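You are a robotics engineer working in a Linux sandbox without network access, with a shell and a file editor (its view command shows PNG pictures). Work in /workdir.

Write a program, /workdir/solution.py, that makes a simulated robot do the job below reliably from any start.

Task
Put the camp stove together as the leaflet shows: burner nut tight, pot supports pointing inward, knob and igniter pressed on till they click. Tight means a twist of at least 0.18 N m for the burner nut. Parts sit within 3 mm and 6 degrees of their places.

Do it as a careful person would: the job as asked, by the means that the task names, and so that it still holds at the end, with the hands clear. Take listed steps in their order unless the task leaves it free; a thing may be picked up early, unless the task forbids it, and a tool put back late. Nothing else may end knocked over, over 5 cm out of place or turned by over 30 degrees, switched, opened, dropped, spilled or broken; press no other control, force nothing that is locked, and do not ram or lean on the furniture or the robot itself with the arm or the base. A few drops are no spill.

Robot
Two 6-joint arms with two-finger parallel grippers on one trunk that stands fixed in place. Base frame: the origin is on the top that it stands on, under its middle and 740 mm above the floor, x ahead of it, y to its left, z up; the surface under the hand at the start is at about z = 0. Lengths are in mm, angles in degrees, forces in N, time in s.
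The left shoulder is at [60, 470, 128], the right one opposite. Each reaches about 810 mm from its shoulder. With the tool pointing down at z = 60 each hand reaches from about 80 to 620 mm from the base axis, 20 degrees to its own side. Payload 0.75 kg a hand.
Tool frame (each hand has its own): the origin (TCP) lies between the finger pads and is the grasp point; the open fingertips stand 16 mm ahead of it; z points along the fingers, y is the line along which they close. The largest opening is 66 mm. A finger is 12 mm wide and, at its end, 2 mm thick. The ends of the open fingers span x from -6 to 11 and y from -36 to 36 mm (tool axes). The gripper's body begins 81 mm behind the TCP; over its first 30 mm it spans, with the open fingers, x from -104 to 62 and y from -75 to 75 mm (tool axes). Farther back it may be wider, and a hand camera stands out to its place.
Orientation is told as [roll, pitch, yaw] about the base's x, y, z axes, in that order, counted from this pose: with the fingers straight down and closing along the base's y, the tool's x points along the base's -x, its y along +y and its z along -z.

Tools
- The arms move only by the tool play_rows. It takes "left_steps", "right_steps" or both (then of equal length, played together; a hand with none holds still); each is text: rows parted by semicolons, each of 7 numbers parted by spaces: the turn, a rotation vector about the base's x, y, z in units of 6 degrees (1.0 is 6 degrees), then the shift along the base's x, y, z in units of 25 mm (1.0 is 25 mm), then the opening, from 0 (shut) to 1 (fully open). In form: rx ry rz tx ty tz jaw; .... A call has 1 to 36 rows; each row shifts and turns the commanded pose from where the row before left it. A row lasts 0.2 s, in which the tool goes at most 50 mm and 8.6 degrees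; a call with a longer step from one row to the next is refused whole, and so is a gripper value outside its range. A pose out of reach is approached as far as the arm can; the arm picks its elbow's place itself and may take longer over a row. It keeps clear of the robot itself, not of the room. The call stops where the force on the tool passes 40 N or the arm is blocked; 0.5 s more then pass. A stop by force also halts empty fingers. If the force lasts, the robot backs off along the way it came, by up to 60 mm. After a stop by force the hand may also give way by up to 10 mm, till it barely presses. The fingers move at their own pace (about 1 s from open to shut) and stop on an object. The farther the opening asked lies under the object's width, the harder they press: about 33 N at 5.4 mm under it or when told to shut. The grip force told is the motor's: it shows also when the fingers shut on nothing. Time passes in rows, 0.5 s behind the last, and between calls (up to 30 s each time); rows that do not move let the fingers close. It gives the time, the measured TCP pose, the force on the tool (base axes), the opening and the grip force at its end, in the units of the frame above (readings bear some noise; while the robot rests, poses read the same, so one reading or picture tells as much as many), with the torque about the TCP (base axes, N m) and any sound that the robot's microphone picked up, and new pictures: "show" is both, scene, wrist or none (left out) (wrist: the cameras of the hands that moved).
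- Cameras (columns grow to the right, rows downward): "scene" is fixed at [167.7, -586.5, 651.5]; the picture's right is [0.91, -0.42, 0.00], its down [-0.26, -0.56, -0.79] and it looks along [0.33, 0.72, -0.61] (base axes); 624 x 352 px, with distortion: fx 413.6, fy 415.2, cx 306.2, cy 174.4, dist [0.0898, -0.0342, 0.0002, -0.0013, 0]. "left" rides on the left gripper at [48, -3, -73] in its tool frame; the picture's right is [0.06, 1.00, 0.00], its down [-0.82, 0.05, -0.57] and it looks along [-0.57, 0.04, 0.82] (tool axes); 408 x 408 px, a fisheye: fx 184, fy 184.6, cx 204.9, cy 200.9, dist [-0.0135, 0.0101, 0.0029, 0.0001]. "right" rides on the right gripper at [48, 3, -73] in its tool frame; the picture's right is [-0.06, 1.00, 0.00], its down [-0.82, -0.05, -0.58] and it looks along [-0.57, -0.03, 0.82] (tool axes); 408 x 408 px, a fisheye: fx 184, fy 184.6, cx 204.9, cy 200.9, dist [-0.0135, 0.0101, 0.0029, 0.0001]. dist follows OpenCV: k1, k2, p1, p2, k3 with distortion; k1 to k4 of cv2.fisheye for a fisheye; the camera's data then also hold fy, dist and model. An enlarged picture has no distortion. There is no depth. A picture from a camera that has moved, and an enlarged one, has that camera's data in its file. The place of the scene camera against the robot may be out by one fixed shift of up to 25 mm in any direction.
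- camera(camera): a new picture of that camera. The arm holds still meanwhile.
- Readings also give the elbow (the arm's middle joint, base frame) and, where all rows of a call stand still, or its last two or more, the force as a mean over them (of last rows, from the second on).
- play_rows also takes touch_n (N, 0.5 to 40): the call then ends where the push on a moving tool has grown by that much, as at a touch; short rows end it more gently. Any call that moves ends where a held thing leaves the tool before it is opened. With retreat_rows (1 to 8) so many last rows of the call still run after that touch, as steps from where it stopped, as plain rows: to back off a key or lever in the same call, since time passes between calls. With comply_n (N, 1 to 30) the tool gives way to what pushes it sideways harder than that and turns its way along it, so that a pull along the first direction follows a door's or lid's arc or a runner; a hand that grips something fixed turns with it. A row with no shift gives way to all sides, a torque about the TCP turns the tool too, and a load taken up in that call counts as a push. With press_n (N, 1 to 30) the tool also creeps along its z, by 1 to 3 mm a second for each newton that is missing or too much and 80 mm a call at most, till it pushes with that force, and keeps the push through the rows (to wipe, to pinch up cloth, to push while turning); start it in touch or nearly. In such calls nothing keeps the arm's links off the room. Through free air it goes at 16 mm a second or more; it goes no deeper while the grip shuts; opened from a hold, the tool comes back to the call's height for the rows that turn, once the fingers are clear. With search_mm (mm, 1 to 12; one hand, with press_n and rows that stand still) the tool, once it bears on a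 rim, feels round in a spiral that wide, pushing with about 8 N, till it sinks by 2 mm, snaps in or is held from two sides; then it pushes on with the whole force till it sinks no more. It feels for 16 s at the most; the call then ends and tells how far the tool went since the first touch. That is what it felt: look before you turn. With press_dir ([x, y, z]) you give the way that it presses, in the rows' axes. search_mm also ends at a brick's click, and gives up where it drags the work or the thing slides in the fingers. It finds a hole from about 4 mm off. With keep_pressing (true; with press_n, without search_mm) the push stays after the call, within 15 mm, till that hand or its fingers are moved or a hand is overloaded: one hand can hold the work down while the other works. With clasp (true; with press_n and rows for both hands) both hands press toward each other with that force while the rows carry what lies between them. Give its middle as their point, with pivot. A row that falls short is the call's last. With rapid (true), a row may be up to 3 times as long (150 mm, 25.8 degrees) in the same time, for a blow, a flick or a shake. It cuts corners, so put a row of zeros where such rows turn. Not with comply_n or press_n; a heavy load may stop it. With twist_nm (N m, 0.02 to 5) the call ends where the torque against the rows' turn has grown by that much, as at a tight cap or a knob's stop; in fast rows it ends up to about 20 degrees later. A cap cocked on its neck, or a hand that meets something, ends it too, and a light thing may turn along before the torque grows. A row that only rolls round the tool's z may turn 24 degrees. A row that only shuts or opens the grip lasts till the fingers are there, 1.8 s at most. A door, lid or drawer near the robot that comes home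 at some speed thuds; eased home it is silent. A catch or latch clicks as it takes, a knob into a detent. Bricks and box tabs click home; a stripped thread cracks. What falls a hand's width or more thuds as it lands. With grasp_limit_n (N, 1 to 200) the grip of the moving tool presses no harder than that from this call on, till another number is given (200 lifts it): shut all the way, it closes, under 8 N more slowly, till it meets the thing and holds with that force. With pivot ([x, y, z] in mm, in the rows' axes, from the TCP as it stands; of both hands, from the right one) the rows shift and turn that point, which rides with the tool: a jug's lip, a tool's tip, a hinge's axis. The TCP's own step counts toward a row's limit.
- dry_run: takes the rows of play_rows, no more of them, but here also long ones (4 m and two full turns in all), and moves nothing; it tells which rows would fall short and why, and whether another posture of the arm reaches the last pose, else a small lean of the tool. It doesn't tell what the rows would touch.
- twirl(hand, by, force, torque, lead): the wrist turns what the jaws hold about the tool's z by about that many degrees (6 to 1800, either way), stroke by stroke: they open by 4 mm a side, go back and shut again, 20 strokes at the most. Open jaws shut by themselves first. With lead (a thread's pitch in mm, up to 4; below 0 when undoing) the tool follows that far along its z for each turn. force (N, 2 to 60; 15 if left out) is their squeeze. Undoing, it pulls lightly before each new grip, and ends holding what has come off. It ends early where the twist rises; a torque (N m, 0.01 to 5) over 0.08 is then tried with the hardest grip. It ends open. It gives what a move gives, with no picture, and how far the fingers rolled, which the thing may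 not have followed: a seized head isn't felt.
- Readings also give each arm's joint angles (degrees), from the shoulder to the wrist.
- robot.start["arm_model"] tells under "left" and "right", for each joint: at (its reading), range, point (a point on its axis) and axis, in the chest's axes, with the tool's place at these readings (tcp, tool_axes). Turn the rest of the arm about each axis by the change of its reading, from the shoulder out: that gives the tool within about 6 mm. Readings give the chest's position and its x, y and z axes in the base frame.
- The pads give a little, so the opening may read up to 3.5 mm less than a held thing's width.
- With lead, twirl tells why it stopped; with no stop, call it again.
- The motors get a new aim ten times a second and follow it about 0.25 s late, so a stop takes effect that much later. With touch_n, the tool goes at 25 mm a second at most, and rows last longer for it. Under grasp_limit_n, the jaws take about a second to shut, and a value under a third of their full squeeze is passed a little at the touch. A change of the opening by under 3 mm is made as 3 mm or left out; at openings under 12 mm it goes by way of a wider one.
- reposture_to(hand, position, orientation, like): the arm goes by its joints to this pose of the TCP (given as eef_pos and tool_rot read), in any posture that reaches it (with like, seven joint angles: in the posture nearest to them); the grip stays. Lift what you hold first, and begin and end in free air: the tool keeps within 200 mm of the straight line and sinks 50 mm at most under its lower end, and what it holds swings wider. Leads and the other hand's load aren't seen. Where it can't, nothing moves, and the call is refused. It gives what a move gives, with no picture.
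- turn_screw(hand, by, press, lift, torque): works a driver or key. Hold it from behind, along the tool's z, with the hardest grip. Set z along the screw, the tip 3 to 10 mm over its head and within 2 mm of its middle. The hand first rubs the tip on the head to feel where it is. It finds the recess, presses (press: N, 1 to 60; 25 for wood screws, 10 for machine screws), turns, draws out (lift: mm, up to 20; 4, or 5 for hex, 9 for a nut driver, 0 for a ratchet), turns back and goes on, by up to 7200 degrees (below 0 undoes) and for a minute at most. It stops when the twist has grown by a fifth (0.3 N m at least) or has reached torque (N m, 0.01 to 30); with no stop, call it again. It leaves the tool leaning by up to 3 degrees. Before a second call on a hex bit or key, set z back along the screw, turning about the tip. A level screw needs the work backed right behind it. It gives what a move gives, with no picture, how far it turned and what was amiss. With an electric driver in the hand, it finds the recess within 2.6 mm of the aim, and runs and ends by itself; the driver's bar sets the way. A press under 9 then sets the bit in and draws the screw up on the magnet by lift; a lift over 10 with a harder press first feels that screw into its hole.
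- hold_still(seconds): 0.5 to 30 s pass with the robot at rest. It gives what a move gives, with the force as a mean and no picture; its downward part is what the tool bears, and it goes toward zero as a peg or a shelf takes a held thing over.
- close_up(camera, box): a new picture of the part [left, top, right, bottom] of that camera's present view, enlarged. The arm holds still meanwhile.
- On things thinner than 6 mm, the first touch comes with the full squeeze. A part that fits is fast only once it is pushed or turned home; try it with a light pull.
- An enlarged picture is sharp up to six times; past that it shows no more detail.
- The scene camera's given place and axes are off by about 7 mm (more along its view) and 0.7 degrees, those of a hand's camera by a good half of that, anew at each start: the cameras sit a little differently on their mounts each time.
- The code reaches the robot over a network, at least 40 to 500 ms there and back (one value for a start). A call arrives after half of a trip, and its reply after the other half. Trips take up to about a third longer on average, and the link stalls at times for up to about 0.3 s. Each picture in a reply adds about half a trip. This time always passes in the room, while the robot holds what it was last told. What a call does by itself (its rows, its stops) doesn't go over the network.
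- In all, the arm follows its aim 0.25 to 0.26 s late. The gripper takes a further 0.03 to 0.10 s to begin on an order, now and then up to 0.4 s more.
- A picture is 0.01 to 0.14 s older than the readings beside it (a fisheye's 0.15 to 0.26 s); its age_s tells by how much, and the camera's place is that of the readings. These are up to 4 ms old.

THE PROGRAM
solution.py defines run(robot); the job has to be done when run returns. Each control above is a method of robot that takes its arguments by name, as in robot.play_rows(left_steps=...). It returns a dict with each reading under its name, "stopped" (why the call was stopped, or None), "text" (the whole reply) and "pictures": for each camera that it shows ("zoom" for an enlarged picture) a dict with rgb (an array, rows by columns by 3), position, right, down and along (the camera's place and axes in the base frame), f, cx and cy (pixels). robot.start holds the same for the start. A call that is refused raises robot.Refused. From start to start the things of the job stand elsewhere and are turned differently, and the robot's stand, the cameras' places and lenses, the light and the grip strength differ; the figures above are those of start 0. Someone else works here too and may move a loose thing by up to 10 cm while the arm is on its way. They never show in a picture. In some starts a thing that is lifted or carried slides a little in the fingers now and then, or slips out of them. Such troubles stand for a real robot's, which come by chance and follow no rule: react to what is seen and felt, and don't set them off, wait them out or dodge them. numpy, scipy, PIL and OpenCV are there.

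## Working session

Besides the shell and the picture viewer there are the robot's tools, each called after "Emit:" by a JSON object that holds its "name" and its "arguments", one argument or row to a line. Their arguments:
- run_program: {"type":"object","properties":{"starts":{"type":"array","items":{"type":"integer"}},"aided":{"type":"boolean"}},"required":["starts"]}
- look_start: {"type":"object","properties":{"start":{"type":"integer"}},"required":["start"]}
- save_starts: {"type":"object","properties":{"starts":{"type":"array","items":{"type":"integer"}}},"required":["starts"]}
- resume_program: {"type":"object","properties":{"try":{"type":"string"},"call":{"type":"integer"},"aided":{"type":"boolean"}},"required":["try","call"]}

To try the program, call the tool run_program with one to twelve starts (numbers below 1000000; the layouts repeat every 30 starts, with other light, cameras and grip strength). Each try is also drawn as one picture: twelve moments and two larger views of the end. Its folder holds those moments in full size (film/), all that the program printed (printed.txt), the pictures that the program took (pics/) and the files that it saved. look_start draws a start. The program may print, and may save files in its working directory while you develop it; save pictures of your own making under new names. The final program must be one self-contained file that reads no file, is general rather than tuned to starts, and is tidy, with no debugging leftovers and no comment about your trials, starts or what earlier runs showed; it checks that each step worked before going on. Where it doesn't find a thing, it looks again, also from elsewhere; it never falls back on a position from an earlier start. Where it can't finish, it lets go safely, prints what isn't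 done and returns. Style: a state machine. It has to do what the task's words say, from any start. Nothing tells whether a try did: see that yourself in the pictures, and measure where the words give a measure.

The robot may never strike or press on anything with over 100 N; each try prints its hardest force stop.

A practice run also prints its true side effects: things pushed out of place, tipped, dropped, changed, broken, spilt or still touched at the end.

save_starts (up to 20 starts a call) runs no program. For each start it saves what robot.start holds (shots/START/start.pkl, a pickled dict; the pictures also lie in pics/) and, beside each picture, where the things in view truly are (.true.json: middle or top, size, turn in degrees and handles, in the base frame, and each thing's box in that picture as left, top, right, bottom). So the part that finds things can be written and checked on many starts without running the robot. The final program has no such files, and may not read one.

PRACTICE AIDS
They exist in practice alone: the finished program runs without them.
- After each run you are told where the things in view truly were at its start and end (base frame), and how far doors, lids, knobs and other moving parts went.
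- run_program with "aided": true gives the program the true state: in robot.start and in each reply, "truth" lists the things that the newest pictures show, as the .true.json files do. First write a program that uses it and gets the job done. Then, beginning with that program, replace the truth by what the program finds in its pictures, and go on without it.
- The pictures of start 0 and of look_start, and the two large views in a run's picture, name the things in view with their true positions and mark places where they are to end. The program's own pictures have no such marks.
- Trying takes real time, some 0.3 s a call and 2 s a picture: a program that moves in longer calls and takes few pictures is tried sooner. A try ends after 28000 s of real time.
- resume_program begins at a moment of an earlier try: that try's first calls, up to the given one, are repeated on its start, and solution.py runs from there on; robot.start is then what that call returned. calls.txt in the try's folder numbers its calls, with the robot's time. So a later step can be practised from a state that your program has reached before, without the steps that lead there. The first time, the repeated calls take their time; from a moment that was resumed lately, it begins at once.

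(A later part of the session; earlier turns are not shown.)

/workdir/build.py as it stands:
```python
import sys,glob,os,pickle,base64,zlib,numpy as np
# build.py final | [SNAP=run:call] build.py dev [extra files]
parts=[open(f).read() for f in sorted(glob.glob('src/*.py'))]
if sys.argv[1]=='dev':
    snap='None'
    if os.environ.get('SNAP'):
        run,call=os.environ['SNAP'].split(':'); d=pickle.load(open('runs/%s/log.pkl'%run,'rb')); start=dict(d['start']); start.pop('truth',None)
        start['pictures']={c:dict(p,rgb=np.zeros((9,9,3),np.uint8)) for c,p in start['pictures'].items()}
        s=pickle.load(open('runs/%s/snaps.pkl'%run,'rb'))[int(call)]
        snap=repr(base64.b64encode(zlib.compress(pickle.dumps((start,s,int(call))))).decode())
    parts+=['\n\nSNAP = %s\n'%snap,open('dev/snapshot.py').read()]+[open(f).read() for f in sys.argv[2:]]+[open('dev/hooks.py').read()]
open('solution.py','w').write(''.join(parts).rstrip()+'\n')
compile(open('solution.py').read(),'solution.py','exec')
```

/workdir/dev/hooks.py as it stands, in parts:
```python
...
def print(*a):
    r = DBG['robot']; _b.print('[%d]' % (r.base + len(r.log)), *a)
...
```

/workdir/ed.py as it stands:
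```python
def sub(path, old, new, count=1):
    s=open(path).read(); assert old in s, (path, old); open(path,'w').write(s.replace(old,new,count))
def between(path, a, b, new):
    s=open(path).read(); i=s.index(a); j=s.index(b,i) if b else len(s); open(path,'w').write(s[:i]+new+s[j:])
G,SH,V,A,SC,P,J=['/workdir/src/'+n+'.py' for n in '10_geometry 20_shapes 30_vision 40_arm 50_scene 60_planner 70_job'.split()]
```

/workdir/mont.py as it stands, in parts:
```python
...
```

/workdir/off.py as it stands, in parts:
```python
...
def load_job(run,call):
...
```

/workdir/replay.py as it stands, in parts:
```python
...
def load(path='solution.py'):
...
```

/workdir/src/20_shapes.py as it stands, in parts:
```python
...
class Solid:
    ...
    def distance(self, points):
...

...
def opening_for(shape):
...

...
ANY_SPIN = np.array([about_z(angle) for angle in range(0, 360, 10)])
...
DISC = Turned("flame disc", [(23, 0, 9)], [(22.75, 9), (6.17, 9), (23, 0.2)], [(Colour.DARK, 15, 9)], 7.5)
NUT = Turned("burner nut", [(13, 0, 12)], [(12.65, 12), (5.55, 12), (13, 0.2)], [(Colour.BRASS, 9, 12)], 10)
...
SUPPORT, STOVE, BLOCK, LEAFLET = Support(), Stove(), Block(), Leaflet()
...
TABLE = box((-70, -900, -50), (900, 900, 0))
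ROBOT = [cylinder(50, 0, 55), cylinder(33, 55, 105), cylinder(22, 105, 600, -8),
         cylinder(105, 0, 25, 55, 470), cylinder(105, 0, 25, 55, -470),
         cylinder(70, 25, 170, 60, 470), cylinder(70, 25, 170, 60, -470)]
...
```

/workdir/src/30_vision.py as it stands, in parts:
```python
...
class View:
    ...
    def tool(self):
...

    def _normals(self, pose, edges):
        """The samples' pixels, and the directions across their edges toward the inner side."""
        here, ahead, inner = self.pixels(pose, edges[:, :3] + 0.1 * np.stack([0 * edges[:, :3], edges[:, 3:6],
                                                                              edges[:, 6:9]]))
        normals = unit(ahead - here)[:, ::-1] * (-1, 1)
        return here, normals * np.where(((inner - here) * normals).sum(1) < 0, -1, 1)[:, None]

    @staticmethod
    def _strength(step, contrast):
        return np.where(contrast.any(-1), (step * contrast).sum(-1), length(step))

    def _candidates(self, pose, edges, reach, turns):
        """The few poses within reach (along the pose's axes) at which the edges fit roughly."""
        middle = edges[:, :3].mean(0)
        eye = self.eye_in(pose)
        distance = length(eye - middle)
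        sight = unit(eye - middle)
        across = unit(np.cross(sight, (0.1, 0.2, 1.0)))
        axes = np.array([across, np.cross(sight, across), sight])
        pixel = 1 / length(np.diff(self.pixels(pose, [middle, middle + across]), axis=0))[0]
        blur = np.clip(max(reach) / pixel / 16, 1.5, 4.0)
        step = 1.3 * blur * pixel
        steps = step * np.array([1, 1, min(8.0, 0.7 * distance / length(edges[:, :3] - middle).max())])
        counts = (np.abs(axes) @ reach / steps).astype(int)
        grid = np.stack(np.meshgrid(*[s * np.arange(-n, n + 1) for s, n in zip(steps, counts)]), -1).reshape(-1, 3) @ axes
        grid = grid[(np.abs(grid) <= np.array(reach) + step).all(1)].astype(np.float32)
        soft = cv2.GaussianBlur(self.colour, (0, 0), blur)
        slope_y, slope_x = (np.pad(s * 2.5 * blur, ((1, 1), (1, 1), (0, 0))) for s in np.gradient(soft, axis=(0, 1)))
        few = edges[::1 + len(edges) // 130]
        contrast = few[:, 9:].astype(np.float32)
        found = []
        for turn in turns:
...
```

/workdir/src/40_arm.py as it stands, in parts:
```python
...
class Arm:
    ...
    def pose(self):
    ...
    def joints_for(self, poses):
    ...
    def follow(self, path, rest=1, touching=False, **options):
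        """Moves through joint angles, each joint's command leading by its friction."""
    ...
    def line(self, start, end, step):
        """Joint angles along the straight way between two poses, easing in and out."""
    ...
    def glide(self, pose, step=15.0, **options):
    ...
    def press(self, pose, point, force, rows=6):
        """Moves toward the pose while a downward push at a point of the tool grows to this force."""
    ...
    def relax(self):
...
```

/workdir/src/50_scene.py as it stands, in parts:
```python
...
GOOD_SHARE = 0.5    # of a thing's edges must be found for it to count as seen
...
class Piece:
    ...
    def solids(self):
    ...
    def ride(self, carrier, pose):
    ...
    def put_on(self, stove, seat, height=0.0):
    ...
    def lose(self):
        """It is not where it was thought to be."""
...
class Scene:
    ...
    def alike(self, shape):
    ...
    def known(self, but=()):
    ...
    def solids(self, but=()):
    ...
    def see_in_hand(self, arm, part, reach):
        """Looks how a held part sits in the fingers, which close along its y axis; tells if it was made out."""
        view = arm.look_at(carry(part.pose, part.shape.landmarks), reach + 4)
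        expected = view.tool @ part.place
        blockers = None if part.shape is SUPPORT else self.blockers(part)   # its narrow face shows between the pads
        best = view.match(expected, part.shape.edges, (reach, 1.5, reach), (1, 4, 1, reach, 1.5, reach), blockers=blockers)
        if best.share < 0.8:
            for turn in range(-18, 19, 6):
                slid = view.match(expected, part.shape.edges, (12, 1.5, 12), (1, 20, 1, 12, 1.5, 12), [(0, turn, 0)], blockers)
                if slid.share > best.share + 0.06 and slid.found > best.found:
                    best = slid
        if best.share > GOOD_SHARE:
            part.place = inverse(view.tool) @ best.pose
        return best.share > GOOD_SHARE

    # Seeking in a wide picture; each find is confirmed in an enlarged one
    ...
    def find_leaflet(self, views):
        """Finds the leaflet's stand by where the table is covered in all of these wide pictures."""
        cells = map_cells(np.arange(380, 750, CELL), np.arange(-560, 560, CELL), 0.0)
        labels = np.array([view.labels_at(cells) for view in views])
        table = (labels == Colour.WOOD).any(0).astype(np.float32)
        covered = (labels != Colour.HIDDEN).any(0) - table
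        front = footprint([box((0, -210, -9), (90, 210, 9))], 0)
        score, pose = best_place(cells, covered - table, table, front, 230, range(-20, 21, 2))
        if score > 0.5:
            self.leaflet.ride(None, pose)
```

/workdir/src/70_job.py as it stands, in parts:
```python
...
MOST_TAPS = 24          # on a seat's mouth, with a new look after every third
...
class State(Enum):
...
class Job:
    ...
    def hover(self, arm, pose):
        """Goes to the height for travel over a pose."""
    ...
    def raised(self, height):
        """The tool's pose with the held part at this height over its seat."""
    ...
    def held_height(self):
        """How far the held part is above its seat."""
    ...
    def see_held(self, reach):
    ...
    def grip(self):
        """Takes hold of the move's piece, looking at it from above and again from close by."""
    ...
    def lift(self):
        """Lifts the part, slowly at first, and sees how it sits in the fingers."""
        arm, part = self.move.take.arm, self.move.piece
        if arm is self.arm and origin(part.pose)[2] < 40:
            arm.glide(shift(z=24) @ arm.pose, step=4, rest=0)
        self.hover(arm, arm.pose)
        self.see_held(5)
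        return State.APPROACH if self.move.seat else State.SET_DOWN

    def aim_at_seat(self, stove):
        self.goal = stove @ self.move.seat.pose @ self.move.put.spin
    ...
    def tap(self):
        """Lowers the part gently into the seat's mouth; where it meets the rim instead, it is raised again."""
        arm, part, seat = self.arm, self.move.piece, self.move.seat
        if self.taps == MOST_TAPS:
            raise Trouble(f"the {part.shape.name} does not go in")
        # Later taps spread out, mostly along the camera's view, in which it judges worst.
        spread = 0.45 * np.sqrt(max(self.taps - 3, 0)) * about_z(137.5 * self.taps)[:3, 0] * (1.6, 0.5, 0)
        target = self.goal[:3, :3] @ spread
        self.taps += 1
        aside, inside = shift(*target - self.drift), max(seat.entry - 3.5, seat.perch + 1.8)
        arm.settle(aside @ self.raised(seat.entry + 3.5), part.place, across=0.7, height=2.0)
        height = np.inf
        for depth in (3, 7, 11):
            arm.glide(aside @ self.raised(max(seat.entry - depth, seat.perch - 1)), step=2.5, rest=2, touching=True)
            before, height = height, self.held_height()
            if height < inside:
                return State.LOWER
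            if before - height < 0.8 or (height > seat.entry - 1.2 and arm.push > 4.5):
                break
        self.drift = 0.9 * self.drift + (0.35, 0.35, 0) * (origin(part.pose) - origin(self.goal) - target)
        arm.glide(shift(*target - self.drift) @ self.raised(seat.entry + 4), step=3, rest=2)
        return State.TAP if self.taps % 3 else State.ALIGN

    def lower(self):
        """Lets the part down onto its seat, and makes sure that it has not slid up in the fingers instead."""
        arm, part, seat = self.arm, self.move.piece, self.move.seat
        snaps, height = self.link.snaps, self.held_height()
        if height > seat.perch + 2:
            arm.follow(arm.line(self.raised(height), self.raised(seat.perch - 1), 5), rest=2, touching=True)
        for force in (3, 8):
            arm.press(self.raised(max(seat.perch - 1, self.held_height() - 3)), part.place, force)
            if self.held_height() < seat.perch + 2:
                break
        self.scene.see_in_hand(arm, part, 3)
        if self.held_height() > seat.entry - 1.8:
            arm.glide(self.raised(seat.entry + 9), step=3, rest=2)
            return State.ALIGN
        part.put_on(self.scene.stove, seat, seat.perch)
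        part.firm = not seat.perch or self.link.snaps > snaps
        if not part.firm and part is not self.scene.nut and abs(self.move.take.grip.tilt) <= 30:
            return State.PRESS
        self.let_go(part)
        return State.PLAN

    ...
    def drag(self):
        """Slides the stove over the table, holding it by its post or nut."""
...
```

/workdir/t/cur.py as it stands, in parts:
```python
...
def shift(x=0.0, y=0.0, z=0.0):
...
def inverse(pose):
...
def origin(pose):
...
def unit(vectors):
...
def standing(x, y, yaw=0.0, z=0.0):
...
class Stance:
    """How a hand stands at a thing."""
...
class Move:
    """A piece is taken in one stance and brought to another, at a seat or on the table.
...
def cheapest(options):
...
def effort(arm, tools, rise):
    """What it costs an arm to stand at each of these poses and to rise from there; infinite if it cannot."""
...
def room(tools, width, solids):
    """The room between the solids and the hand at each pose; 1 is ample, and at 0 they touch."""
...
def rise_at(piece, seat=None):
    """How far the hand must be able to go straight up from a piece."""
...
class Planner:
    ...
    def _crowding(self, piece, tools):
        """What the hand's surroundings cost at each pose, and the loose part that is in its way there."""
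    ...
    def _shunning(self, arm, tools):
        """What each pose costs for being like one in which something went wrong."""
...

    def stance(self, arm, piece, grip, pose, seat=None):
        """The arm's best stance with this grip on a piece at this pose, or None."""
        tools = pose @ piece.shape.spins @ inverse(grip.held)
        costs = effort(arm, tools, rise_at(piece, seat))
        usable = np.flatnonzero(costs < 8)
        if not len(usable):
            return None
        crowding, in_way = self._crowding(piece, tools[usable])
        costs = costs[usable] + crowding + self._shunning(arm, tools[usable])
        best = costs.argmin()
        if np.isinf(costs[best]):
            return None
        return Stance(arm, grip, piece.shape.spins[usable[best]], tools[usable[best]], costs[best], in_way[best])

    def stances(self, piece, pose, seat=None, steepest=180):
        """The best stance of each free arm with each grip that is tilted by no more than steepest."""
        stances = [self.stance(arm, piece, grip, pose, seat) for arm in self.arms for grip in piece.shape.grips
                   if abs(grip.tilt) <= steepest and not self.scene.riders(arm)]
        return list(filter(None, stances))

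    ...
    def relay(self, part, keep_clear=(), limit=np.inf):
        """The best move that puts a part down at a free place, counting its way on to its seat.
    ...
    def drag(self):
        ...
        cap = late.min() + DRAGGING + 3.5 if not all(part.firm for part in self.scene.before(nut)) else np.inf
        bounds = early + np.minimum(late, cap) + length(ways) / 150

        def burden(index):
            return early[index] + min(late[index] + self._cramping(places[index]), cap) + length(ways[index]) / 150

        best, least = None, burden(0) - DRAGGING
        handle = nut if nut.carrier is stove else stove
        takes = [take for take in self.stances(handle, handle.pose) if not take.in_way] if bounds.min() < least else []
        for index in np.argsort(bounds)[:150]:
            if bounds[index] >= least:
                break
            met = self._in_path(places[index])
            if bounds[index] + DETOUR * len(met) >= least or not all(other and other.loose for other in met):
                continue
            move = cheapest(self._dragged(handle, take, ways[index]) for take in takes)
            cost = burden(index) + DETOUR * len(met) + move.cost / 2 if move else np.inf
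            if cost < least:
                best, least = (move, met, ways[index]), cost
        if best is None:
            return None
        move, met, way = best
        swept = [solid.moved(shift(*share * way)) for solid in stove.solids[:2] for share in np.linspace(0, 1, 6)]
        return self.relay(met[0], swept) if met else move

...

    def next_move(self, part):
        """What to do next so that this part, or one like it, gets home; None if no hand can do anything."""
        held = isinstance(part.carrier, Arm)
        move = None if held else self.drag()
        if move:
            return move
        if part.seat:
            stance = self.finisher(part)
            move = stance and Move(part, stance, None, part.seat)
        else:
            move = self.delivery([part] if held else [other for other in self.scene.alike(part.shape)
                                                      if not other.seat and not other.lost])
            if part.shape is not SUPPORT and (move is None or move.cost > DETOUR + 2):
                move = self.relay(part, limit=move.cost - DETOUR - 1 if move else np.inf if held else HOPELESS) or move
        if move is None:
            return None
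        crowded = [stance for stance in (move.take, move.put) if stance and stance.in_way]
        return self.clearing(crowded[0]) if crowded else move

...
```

```bash
cd /workdir && cat > t/a4.py <<'E'
from off import *
job=load_job('021_start33',188); sc=job.scene; pl=job.planner
d=sc.alike(DISC)[0]; print(origin(d.pose),[ (p.shape.name,origin(p.pose).round()) for p in sc.parts if p.loose])
a=job.arms[0]
for g in DISC.grips:
    tools=d.pose@ANY_SPIN@inverse(g.held); e=effort(a,tools,rise_at(d)); c,_=pl._crowding(d,tools)
    print(g.tilt,np.isfinite(e).sum(),np.isfinite(c).sum(),(e+c).min(), room(tools,opening_for(DISC),[TABLE]).max(), room(tools,opening_for(DISC),ROBOT).max(), a.joints_for(tools[0]))
for p in sc.parts+[sc.stove,sc.block,sc.leaflet]: p.lost=True
for shape in (DISC,NUT):
  d=sc.alike(shape)[0]
  print(shape.name)
  for x in range(740,-41,-30):
    row=''
    for y in range(660,-1,-20):
        d.ride(None,standing(x,y)); s=cheapest(replace(s,cost=s.cost+s.grip.cost) for s in pl.stances(d,d.pose))
        row+='%d'%min(s.cost,9) if s else '.'
    print('%4d'%x,row)
E
python3 - < t/a4.py
```

```text
[636.6 130.2   0. ] [('flame disc', array([637., 130.,   0.])), ('burner nut', array([286., 223.,   0.])), ('igniter', array([  75., -232.,   10.])), ('gas knob', array([372., 231.,   0.]))]
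0 0 0 inf 0.45 36.58711247613512 [-31.2  71.5  10.7   2.   97.3 -31.6]
10 0 0 inf 0.4500000000000018 35.68110748691762 [-32.8  71.3  10.7   7.3  89.  -33. ]
20 0 0 inf 0.44999999999999823 36.66951910274331 [-34.6  71.7  10.7  13.1  80.5 -35.2]
30 7 0 inf 0.45 37.77391452541914 [-36.4  58.5  39.6  22.1  58.  -44. ]
40 9 0 inf 0.45 39.694873900325625 [-38.2  52.5  55.4  36.4  43.5 -58. ]
-15 0 0 inf 0.4500000000000018 38.030468291616316 [-29.   72.6  10.7  -5.4 109.4 -31.1]
flame disc
 740 2222222222222222222223............
 710 11111111111111111111222223........
 680 11111111111111111111111122223.....
 650 1111111111111111111111111112223...
 620 111110000000000111111111111112223.
 590 0000000000000000000011111111111222
 560 0000000000000000000000001111111112
 530 0000000000000000000000000011111111
 500 0000000000000000000000000000111111
 470 0000000000000000000000000000001111
 440 0000000000000000000000000000000111
 410 0000000000000000000000000000000011
 380 0000000000000000000000000000000001
 350 0000000000000000000000000000000000
 320 0000000000000000000000000000000000
 290 0000000000000000000000000000000000
 260 0000000000000000000000000000000000
 230 0000011111111110000000000000000000
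 200 0001111111111111100000000000000000
 170 00111112....2111110000000000000000
 140 011112........21111000000000000000
 110 01112..........2111000000000000000
  80 1111............111100000000000111
  50 1111............111100000000112333
  20 0111............111000000000113...
 -10 01111..........1111000000000113...
 -40 0011112......211110000000000113...
burner nut
 740 2222211111111112222222............
 710 11111111111111111111122222........
 680 10000000000000000001111112222.....
 650 0000000000000000000000011111222...
 620 000000000000000000000000001111222.
 590 0000000000000000000000000000111122
 560 0000000000000000000000000000001111
 530 0000000000000000000000000000000011
 500 0000000000000000000000000000000000
 470 0000000000000000000000000000000000
 440 0000000000000000000000000000000000
 410 0000000000000000000000000000000000
 380 0000000000000000000000000000000000
 350 0000000000000000000000000000000000
 320 0000000000000000000000000000000000
 290 0000000000000000000000000000000000
 260 0000000000000000000000000000000000
 230 0000000000000000000000000000000000
 200 0000000111111000000000000000000000
 170 00000111....1110000000000000000000
 140 000011........11000000000000000000
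 110 00011..........1100000000000000000
  80 0001............100000000000000111
  50 0001............1000000000000022..
  20 0001............100000000000013...
 -10 00011..........1100000000000013...
 -40 0000112......211000000000000012...
```

```bash
cd /workdir && python3 mont.py t/m.png 3 1 runs/021_start37/pics/141_zoom.png runs/021_start37/pics/156_zoom.png runs/021_start37/pics/162_zoom.png; python3 - <<'E'
import json,glob
import numpy as np
P={}
for f in sorted(glob.glob('/workdir/shots/*/pics/*scene.true.json')):
    for t in json.load(open(f)) if isinstance(json.load(open(f)),list) else json.load(open(f))['things']:
        P.setdefault(t['name'],[]).append(t.get('centre') or t.get('middle'))
for k,v in P.items():
    v=np.array(v); d=np.minimum(np.hypot(v[:,0]-60,v[:,1]-470),np.hypot(v[:,0]-60,v[:,1]+470))
    print(k,len(v),v[:,:2].min(0),v[:,:2].max(0),np.sort(d).round()[[0,1,-2,-1]] if len(d)>1 else d)
E
```

```text
camp stove base 15 [ 187. -108.] [452. 118.] [382. 404. 558. 606.]
brass air collar 15 [  83. -234.] [569. 333.] [259. 313. 602. 679.]
wind guard 15 [178. -20.] [493. 417.] [255. 292. 480. 546.]
copper burner head 15 [  84. -200.] [578. 292.] [268. 295. 609. 653.]
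flame disc 15 [106.  10.] [484. 433.] [193. 195. 523. 537.]
pot support 60 [ 146. -415.] [ 469. -122.] [153. 174. 477. 480.]
burner nut 15 [ 288. -146.] [616. 339.] [337. 342. 587. 713.]
red gas knob 15 [140. -38.] [568. 358.] [291. 301. 596. 679.]
push igniter 15 [  61. -286.] [564. -44.] [241. 282. 576. 587.]
slotted wooden block 15 [ 218. -355.] [ 467. -156.] [226. 239. 453. 457.]
leaflet 13 [ 571. -177.] [733. 125.] [627. 649. 798. 807.]
```

View /workdir/t/m.png

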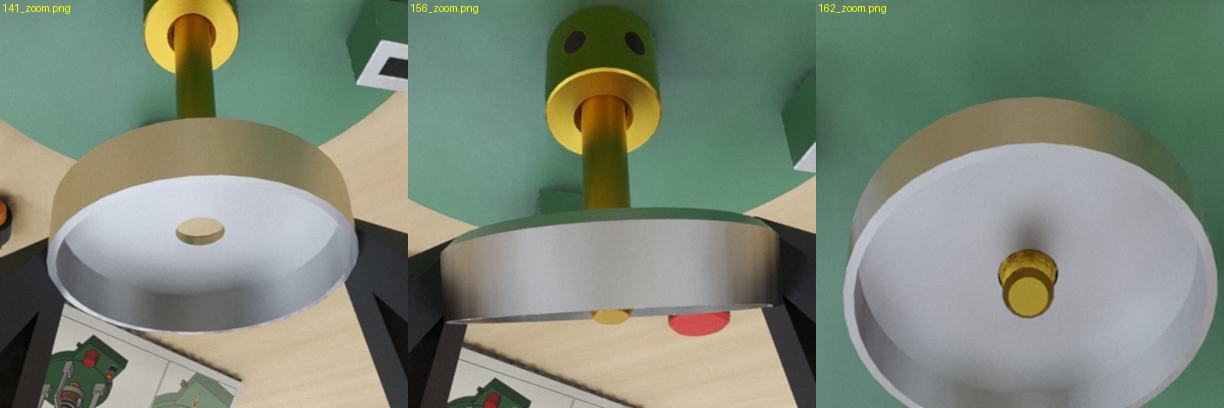

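```bash
cd /workdir && cat > t/e2.py <<'E'
from ed import *
# 1 the leaflet's pictures are not parts
sub(SC,'''        if score > 0.5:
            self.leaflet.ride(None, pose)
''','''        if score > 0.5:
            self.leaflet.ride(None, pose)
            for part in self.known():
                if part.loose and self.leaflet.solids[0].distance(origin(part.pose) * (1, 1, 0)) < 0:
                    part.lose()     # it was only the leaflet's picture of the part
''')
# 2 drags pull along the closing line
between(P,'''    def stance(self, arm, piece''','''    def stances(self''','''    def _around(self, arm, piece, grip, pose, seat=None):
        """The arm's stances with this grip all round a piece at this pose."""
        tools = pose @ piece.shape.spins @ inverse(grip.held)
        costs = effort(arm, tools, rise_at(piece, seat))
        usable = costs < 8
        if not usable.any():
            return []
        spins, tools = piece.shape.spins[usable], tools[usable]
        crowding, in_way = self._crowding(piece, tools)
        costs = costs[usable] + crowding + self._shunning(arm, tools)
        return [Stance(arm, grip, spins[k], tools[k], costs[k], in_way[k]) for k in np.flatnonzero(np.isfinite(costs))]

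    def stance(self, arm, piece, grip, pose, seat=None):
        return cheapest(self._around(arm, piece, grip, pose, seat))

''')
sub(P,'''        takes = [take for take in self.stances(handle, handle.pose) if not take.in_way] if bounds.min() < least else []
''','''        if bounds.min() >= least:
            return None
        takes = [take for arm in self.arms for grip in handle.shape.grips
                 for take in self._around(arm, handle, grip, handle.pose) if not take.in_way]
''')
sub(P,'''            move = cheapest(self._dragged(handle, take, ways[index]) for take in takes)
''','''            move = self._dragging(handle, takes, ways[index])
''')
between(P,'''    @staticmethod
    def _dragged''','''    def next_move''','''    @staticmethod
    def _dragging(handle, takes, way):
        """The best move in which the hand keeps its orientation all along this way, or None.

        The pull should lie along the line on which the fingers close; across it, the handle creeps out of them.
        """
        moves = []
        takes = [replace(take, cost=take.cost + 5 * np.dot(take.tool[:3, 0], unit(way)) ** 2
                         + 5 * np.dot(take.tool[:3, 2], unit(way)) ** 2) for take in takes]
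        for take in sorted(takes, key=lambda take: take.cost + take.grip.cost)[:24]:
            tools = np.array([shift(*share * way) @ take.tool for share in np.linspace(0, 1, 5)])
            cost = effort(take.arm, tools, rise_at(handle)).max()
            if np.isfinite(cost) and np.abs(np.diff(take.arm.joints_for(tools), axis=0)).max() < 45:
                moves.append(Move(handle, take, replace(take, tool=tools[-1], cost=cost)))
        return cheapest(moves)

''')
sub(P,'''        takes = [replace(take, cost=take.cost + 5 * np.dot(take.tool[:3, 0], unit(way)) ** 2
                         + 5 * np.dot(take.tool[:3, 2], unit(way)) ** 2) for take in takes]
''','''        takes = [replace(take, cost=take.cost + 6 * (1 - np.dot(take.tool[:3, 1], unit(way)) ** 2)) for take in takes]
''')
# 3 lowering in stages, and putting down what is not made out
sub(P,'''        move = None if held else self.drag()
''','''        if held and part.misses > 1 and part.shape is not SUPPORT:
            return self.relay(part)     # it sits askew in the fingers, and is best taken anew
        move = None if held else self.drag()
''')
sub(SC,'''        if best.share > GOOD_SHARE:
            part.place = inverse(view.tool) @ best.pose
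        return best.share > GOOD_SHARE
''','''        part.misses = 0 if best.share > GOOD_SHARE else part.misses + 1
        if not part.misses:
            part.place = inverse(view.tool) @ best.pose
        return not part.misses
''')
sub(SC,"for turn in range(-18, 19, 6):","for turn in range(-24, 25, 6):")
sub(J,'''        self.hover(arm, arm.pose)
        self.see_held(5)
        return State.APPROACH if self.move.seat else State.SET_DOWN
''','''        self.hover(arm, arm.pose)
        if self.move.seat or not part.misses:
            self.see_held(5)
        return State.APPROACH if self.move.seat else State.SET_DOWN
''')
between(J,'''        """Lets the part down onto its seat''','''        part.put_on(self.scene.stove, seat, seat.perch)''','''        """Lets the part down onto its seat in stages. If it sticks, or slides in the fingers, it is drawn off."""
        arm, part, seat = self.arm, self.move.piece, self.move.seat
        snaps, before, height = self.link.snaps, np.inf, self.held_height()
        while seat.perch + 2 < height < before - 4:
            stage = arm.line(self.raised(height), self.raised(max(height - 11, seat.perch - 1)), 5)
            arm.follow(stage, rest=2, touching=True)
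            before, height = height, self.held_height()
        for force in (3, 8):
            arm.press(self.raised(max(seat.perch - 1, self.held_height() - 3)), part.place, force)
            if self.held_height() < seat.perch + 2:
                break
        hand_height = self.held_height()
        self.scene.see_in_hand(arm, part, 3)
        if self.held_height() > min(seat.entry - 1.8, seat.perch + 5):
            arm.relax()
            arm.glide(shift(z=seat.entry + 9 - min(hand_height, self.held_height())) @ arm.pose, step=3, rest=2)
            self.taps += 3
            return State.ALIGN
''')
sub(J,"if self.taps == MOST_TAPS:","if self.taps >= MOST_TAPS:")
E
python3 - < t/e2.py && python3 build.py dev && grep -E "PLAN" runs/021_start37/say.txt | cut -c1-150; cat psim.py
```

```text
[69 140s] PLAN LIFT air collar seat right t10 [317.  48.  22.] q[60.  1. 66.  2.] c0.0 -> right t10 [335. -98.  44.] q[97.  2. 52. -4.] c0.1
[97 193s] PLAN LIFT wind guard seat right t30 [337. 125.  21.] q[56. -3. 46.  6.] c0.0 -> right t30 [ 333. -101.   61.] q[115.   5.  25.  -7.] c0.0
# offline planner simulation on the known layouts (truth), optionally jittered
import sys,time,pickle,glob,numpy as np
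from replay import load
from maps import things
np.set_printoptions(precision=1,suppress=True,linewidth=170)
open('t/cur.py','w').write(''.join(open(f).read() for f in sorted(glob.glob('src/*.py')))); S=load('t/cur.py')
N={'brass air collar':S.COLLAR,'wind guard':S.GUARD,'copper burner head':S.HEAD,'flame disc':S.DISC,'burner nut':S.NUT,'red gas knob':S.KNOB,'push igniter':S.IGNITER}
class R:
    def __init__(s,start): s.start=start
class FA(S.Arm):
    q=None
    @property
    def joints(s): return s.q if s.q is not None else S.backward(s.shoulder,s._read_pose())
def world(n):
    link=S.Link(R(pickle.load(open(f'shots/{n}/start.pkl','rb')))); arms=[FA(link,s) for s in ('left','right')]; sc=S.Scene()
    for t in things(n):
        P=S.standing(*t['centre'][:2],t['yaw']); nm=t['name']
        if nm=='camp stove base': sc.stove.ride(None,P@S.shift(0,23,0))
        elif nm=='leaflet': sc.leaflet.ride(None,P@S.shift(0,-96,0)@S.about_z(90))
        elif nm=='slotted wooden block': sc.block.ride(None,P@S.shift(0,-32.5,0))
        elif nm in N:
            p=next(p for p in sc.parts if p.shape is N[nm]); p.ride(None,P@S.about_z(-90*p.shape.lying)@p.shape.rest)
    return arms,sc
def randomise(sc,rng):
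    while True:
        sc.stove.ride(None,S.standing(rng.uniform(180,480),rng.uniform(-140,140),rng.uniform(0,360)))
        sc.block.ride(None,S.standing(rng.uniform(190,460),rng.uniform(-350,-130),rng.uniform(-117,-57)))
        sc.leaflet.ride(None,S.standing(rng.uniform(475,680),rng.uniform(-150,150),rng.uniform(-8,8)))
        pts=S.carry(sc.stove.pose,S.STOVE.landmarks*(1,1,.3)); b=S.carry(sc.block.pose,[(x,y,3) for x in (-75,0,75) for y in (-57,30,122)])
        if min(s.distance(pts).min() for s in sc.block.solids+sc.leaflet.solids+S.ROBOT)>30 and min(s.distance(b).min() for s in sc.leaflet.solids+S.ROBOT+sc.stove.solids)>30: break
    ps=[p for p in sc.parts if p.shape is not S.SUPPORT]
    for p in ps: p.lost=True
    for p in ps:
        while True:
            x=rng.uniform(55,600); y=rng.uniform(-300,0) if p.shape.lying else rng.uniform(-230,0) if rng.random()<.15 else rng.uniform(0,430)
            if min(np.hypot(x-60,y-470),np.hypot(x-60,y+470))<690 and min(s.distance(np.array([x,y,3.])) for s in sc.solids())>p.shape.radius+25: break
        p.ride(None,S.standing(x,y,rng.uniform(0,360))@p.shape.rest)
def show(st): return '%s t%d q4 %d q6 %d c%.1f'%(st.arm.side[0],st.grip.tilt,*st.arm.joints_for(st.tool)[[3,5]],st.cost)
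def simulate(arms,sc,verbose=True):
    pl=S.Planner(sc,arms); log=[]; t0=time.time(); extra=0; worst=0
    for it in range(24):
        part=next((p for p in sc.parts if not p.firm),None)
        if part is None: break
        try:
            m=pl.next_move(part)
            if m is None: raise S.Trouble("no move "+part.shape.name)
            if m.put is None: log.append('   finish %s %s'%(part.shape.name,show(m.take))); part.firm=True; continue
            drag=m.piece is sc.stove or m.piece.seat
        except S.Trouble as e: log.append('TROUBLE %s'%e); extra=99; break
        goal=m.put.tool@m.take.grip.held
        if drag:
            d=S.origin(m.put.tool)-S.origin(m.take.tool); sc.stove.ride(None,S.shift(*d)@sc.stove.pose); extra+=1; what='DRAG %s to %s by %s'%(d[:2],S.origin(sc.stove.pose)[:2],m.piece.shape.name)
        elif m.seat: m.piece.ride(sc.stove,sc.stove.pose@m.seat.pose); m.piece.seat=m.seat; m.piece.firm=not m.seat.perch; what=m.piece.shape.name
        else: m.piece.ride(None,goal@S.inverse(m.put.spin)); extra+=1; what='RELAY %s to %s'%(m.piece.shape.name,S.origin(goal)[:2])
        worst=max(worst,m.cost); log.append('   %-40s %s -> %s = %.1f'%(what,show(m.take),show(m.put),m.cost))
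    else: log.append('LOOP'); extra=98
    if verbose or extra>50: print('\n'.join(l for l in log if verbose>1 or l.strip()[0].isupper() or 'ign' in l or float(l.split('= ')[-1] if '= ' in l else 0)>3))
    return extra,round(worst,1),round(time.time()-t0)
if __name__=='__main__':
    if sys.argv[1]=='r':
        for seed in range(int(sys.argv[2]),int(sys.argv[3])):
            arms,sc=world(0); randomise(sc,np.random.default_rng(seed)); p=S.origin(sc.stove.pose)[:2].copy(); print('seed',seed,p,simulate(arms,sc,int(sys.argv[4]) if len(sys.argv)>4 else 0),flush=True)
    else:
        for n in sys.argv[2:]:
            arms,sc=world(int(n)); print('layout',n,S.origin(sc.stove.pose)[:2]); print('  ',simulate(arms,sc,int(sys.argv[1])),flush=True)
```

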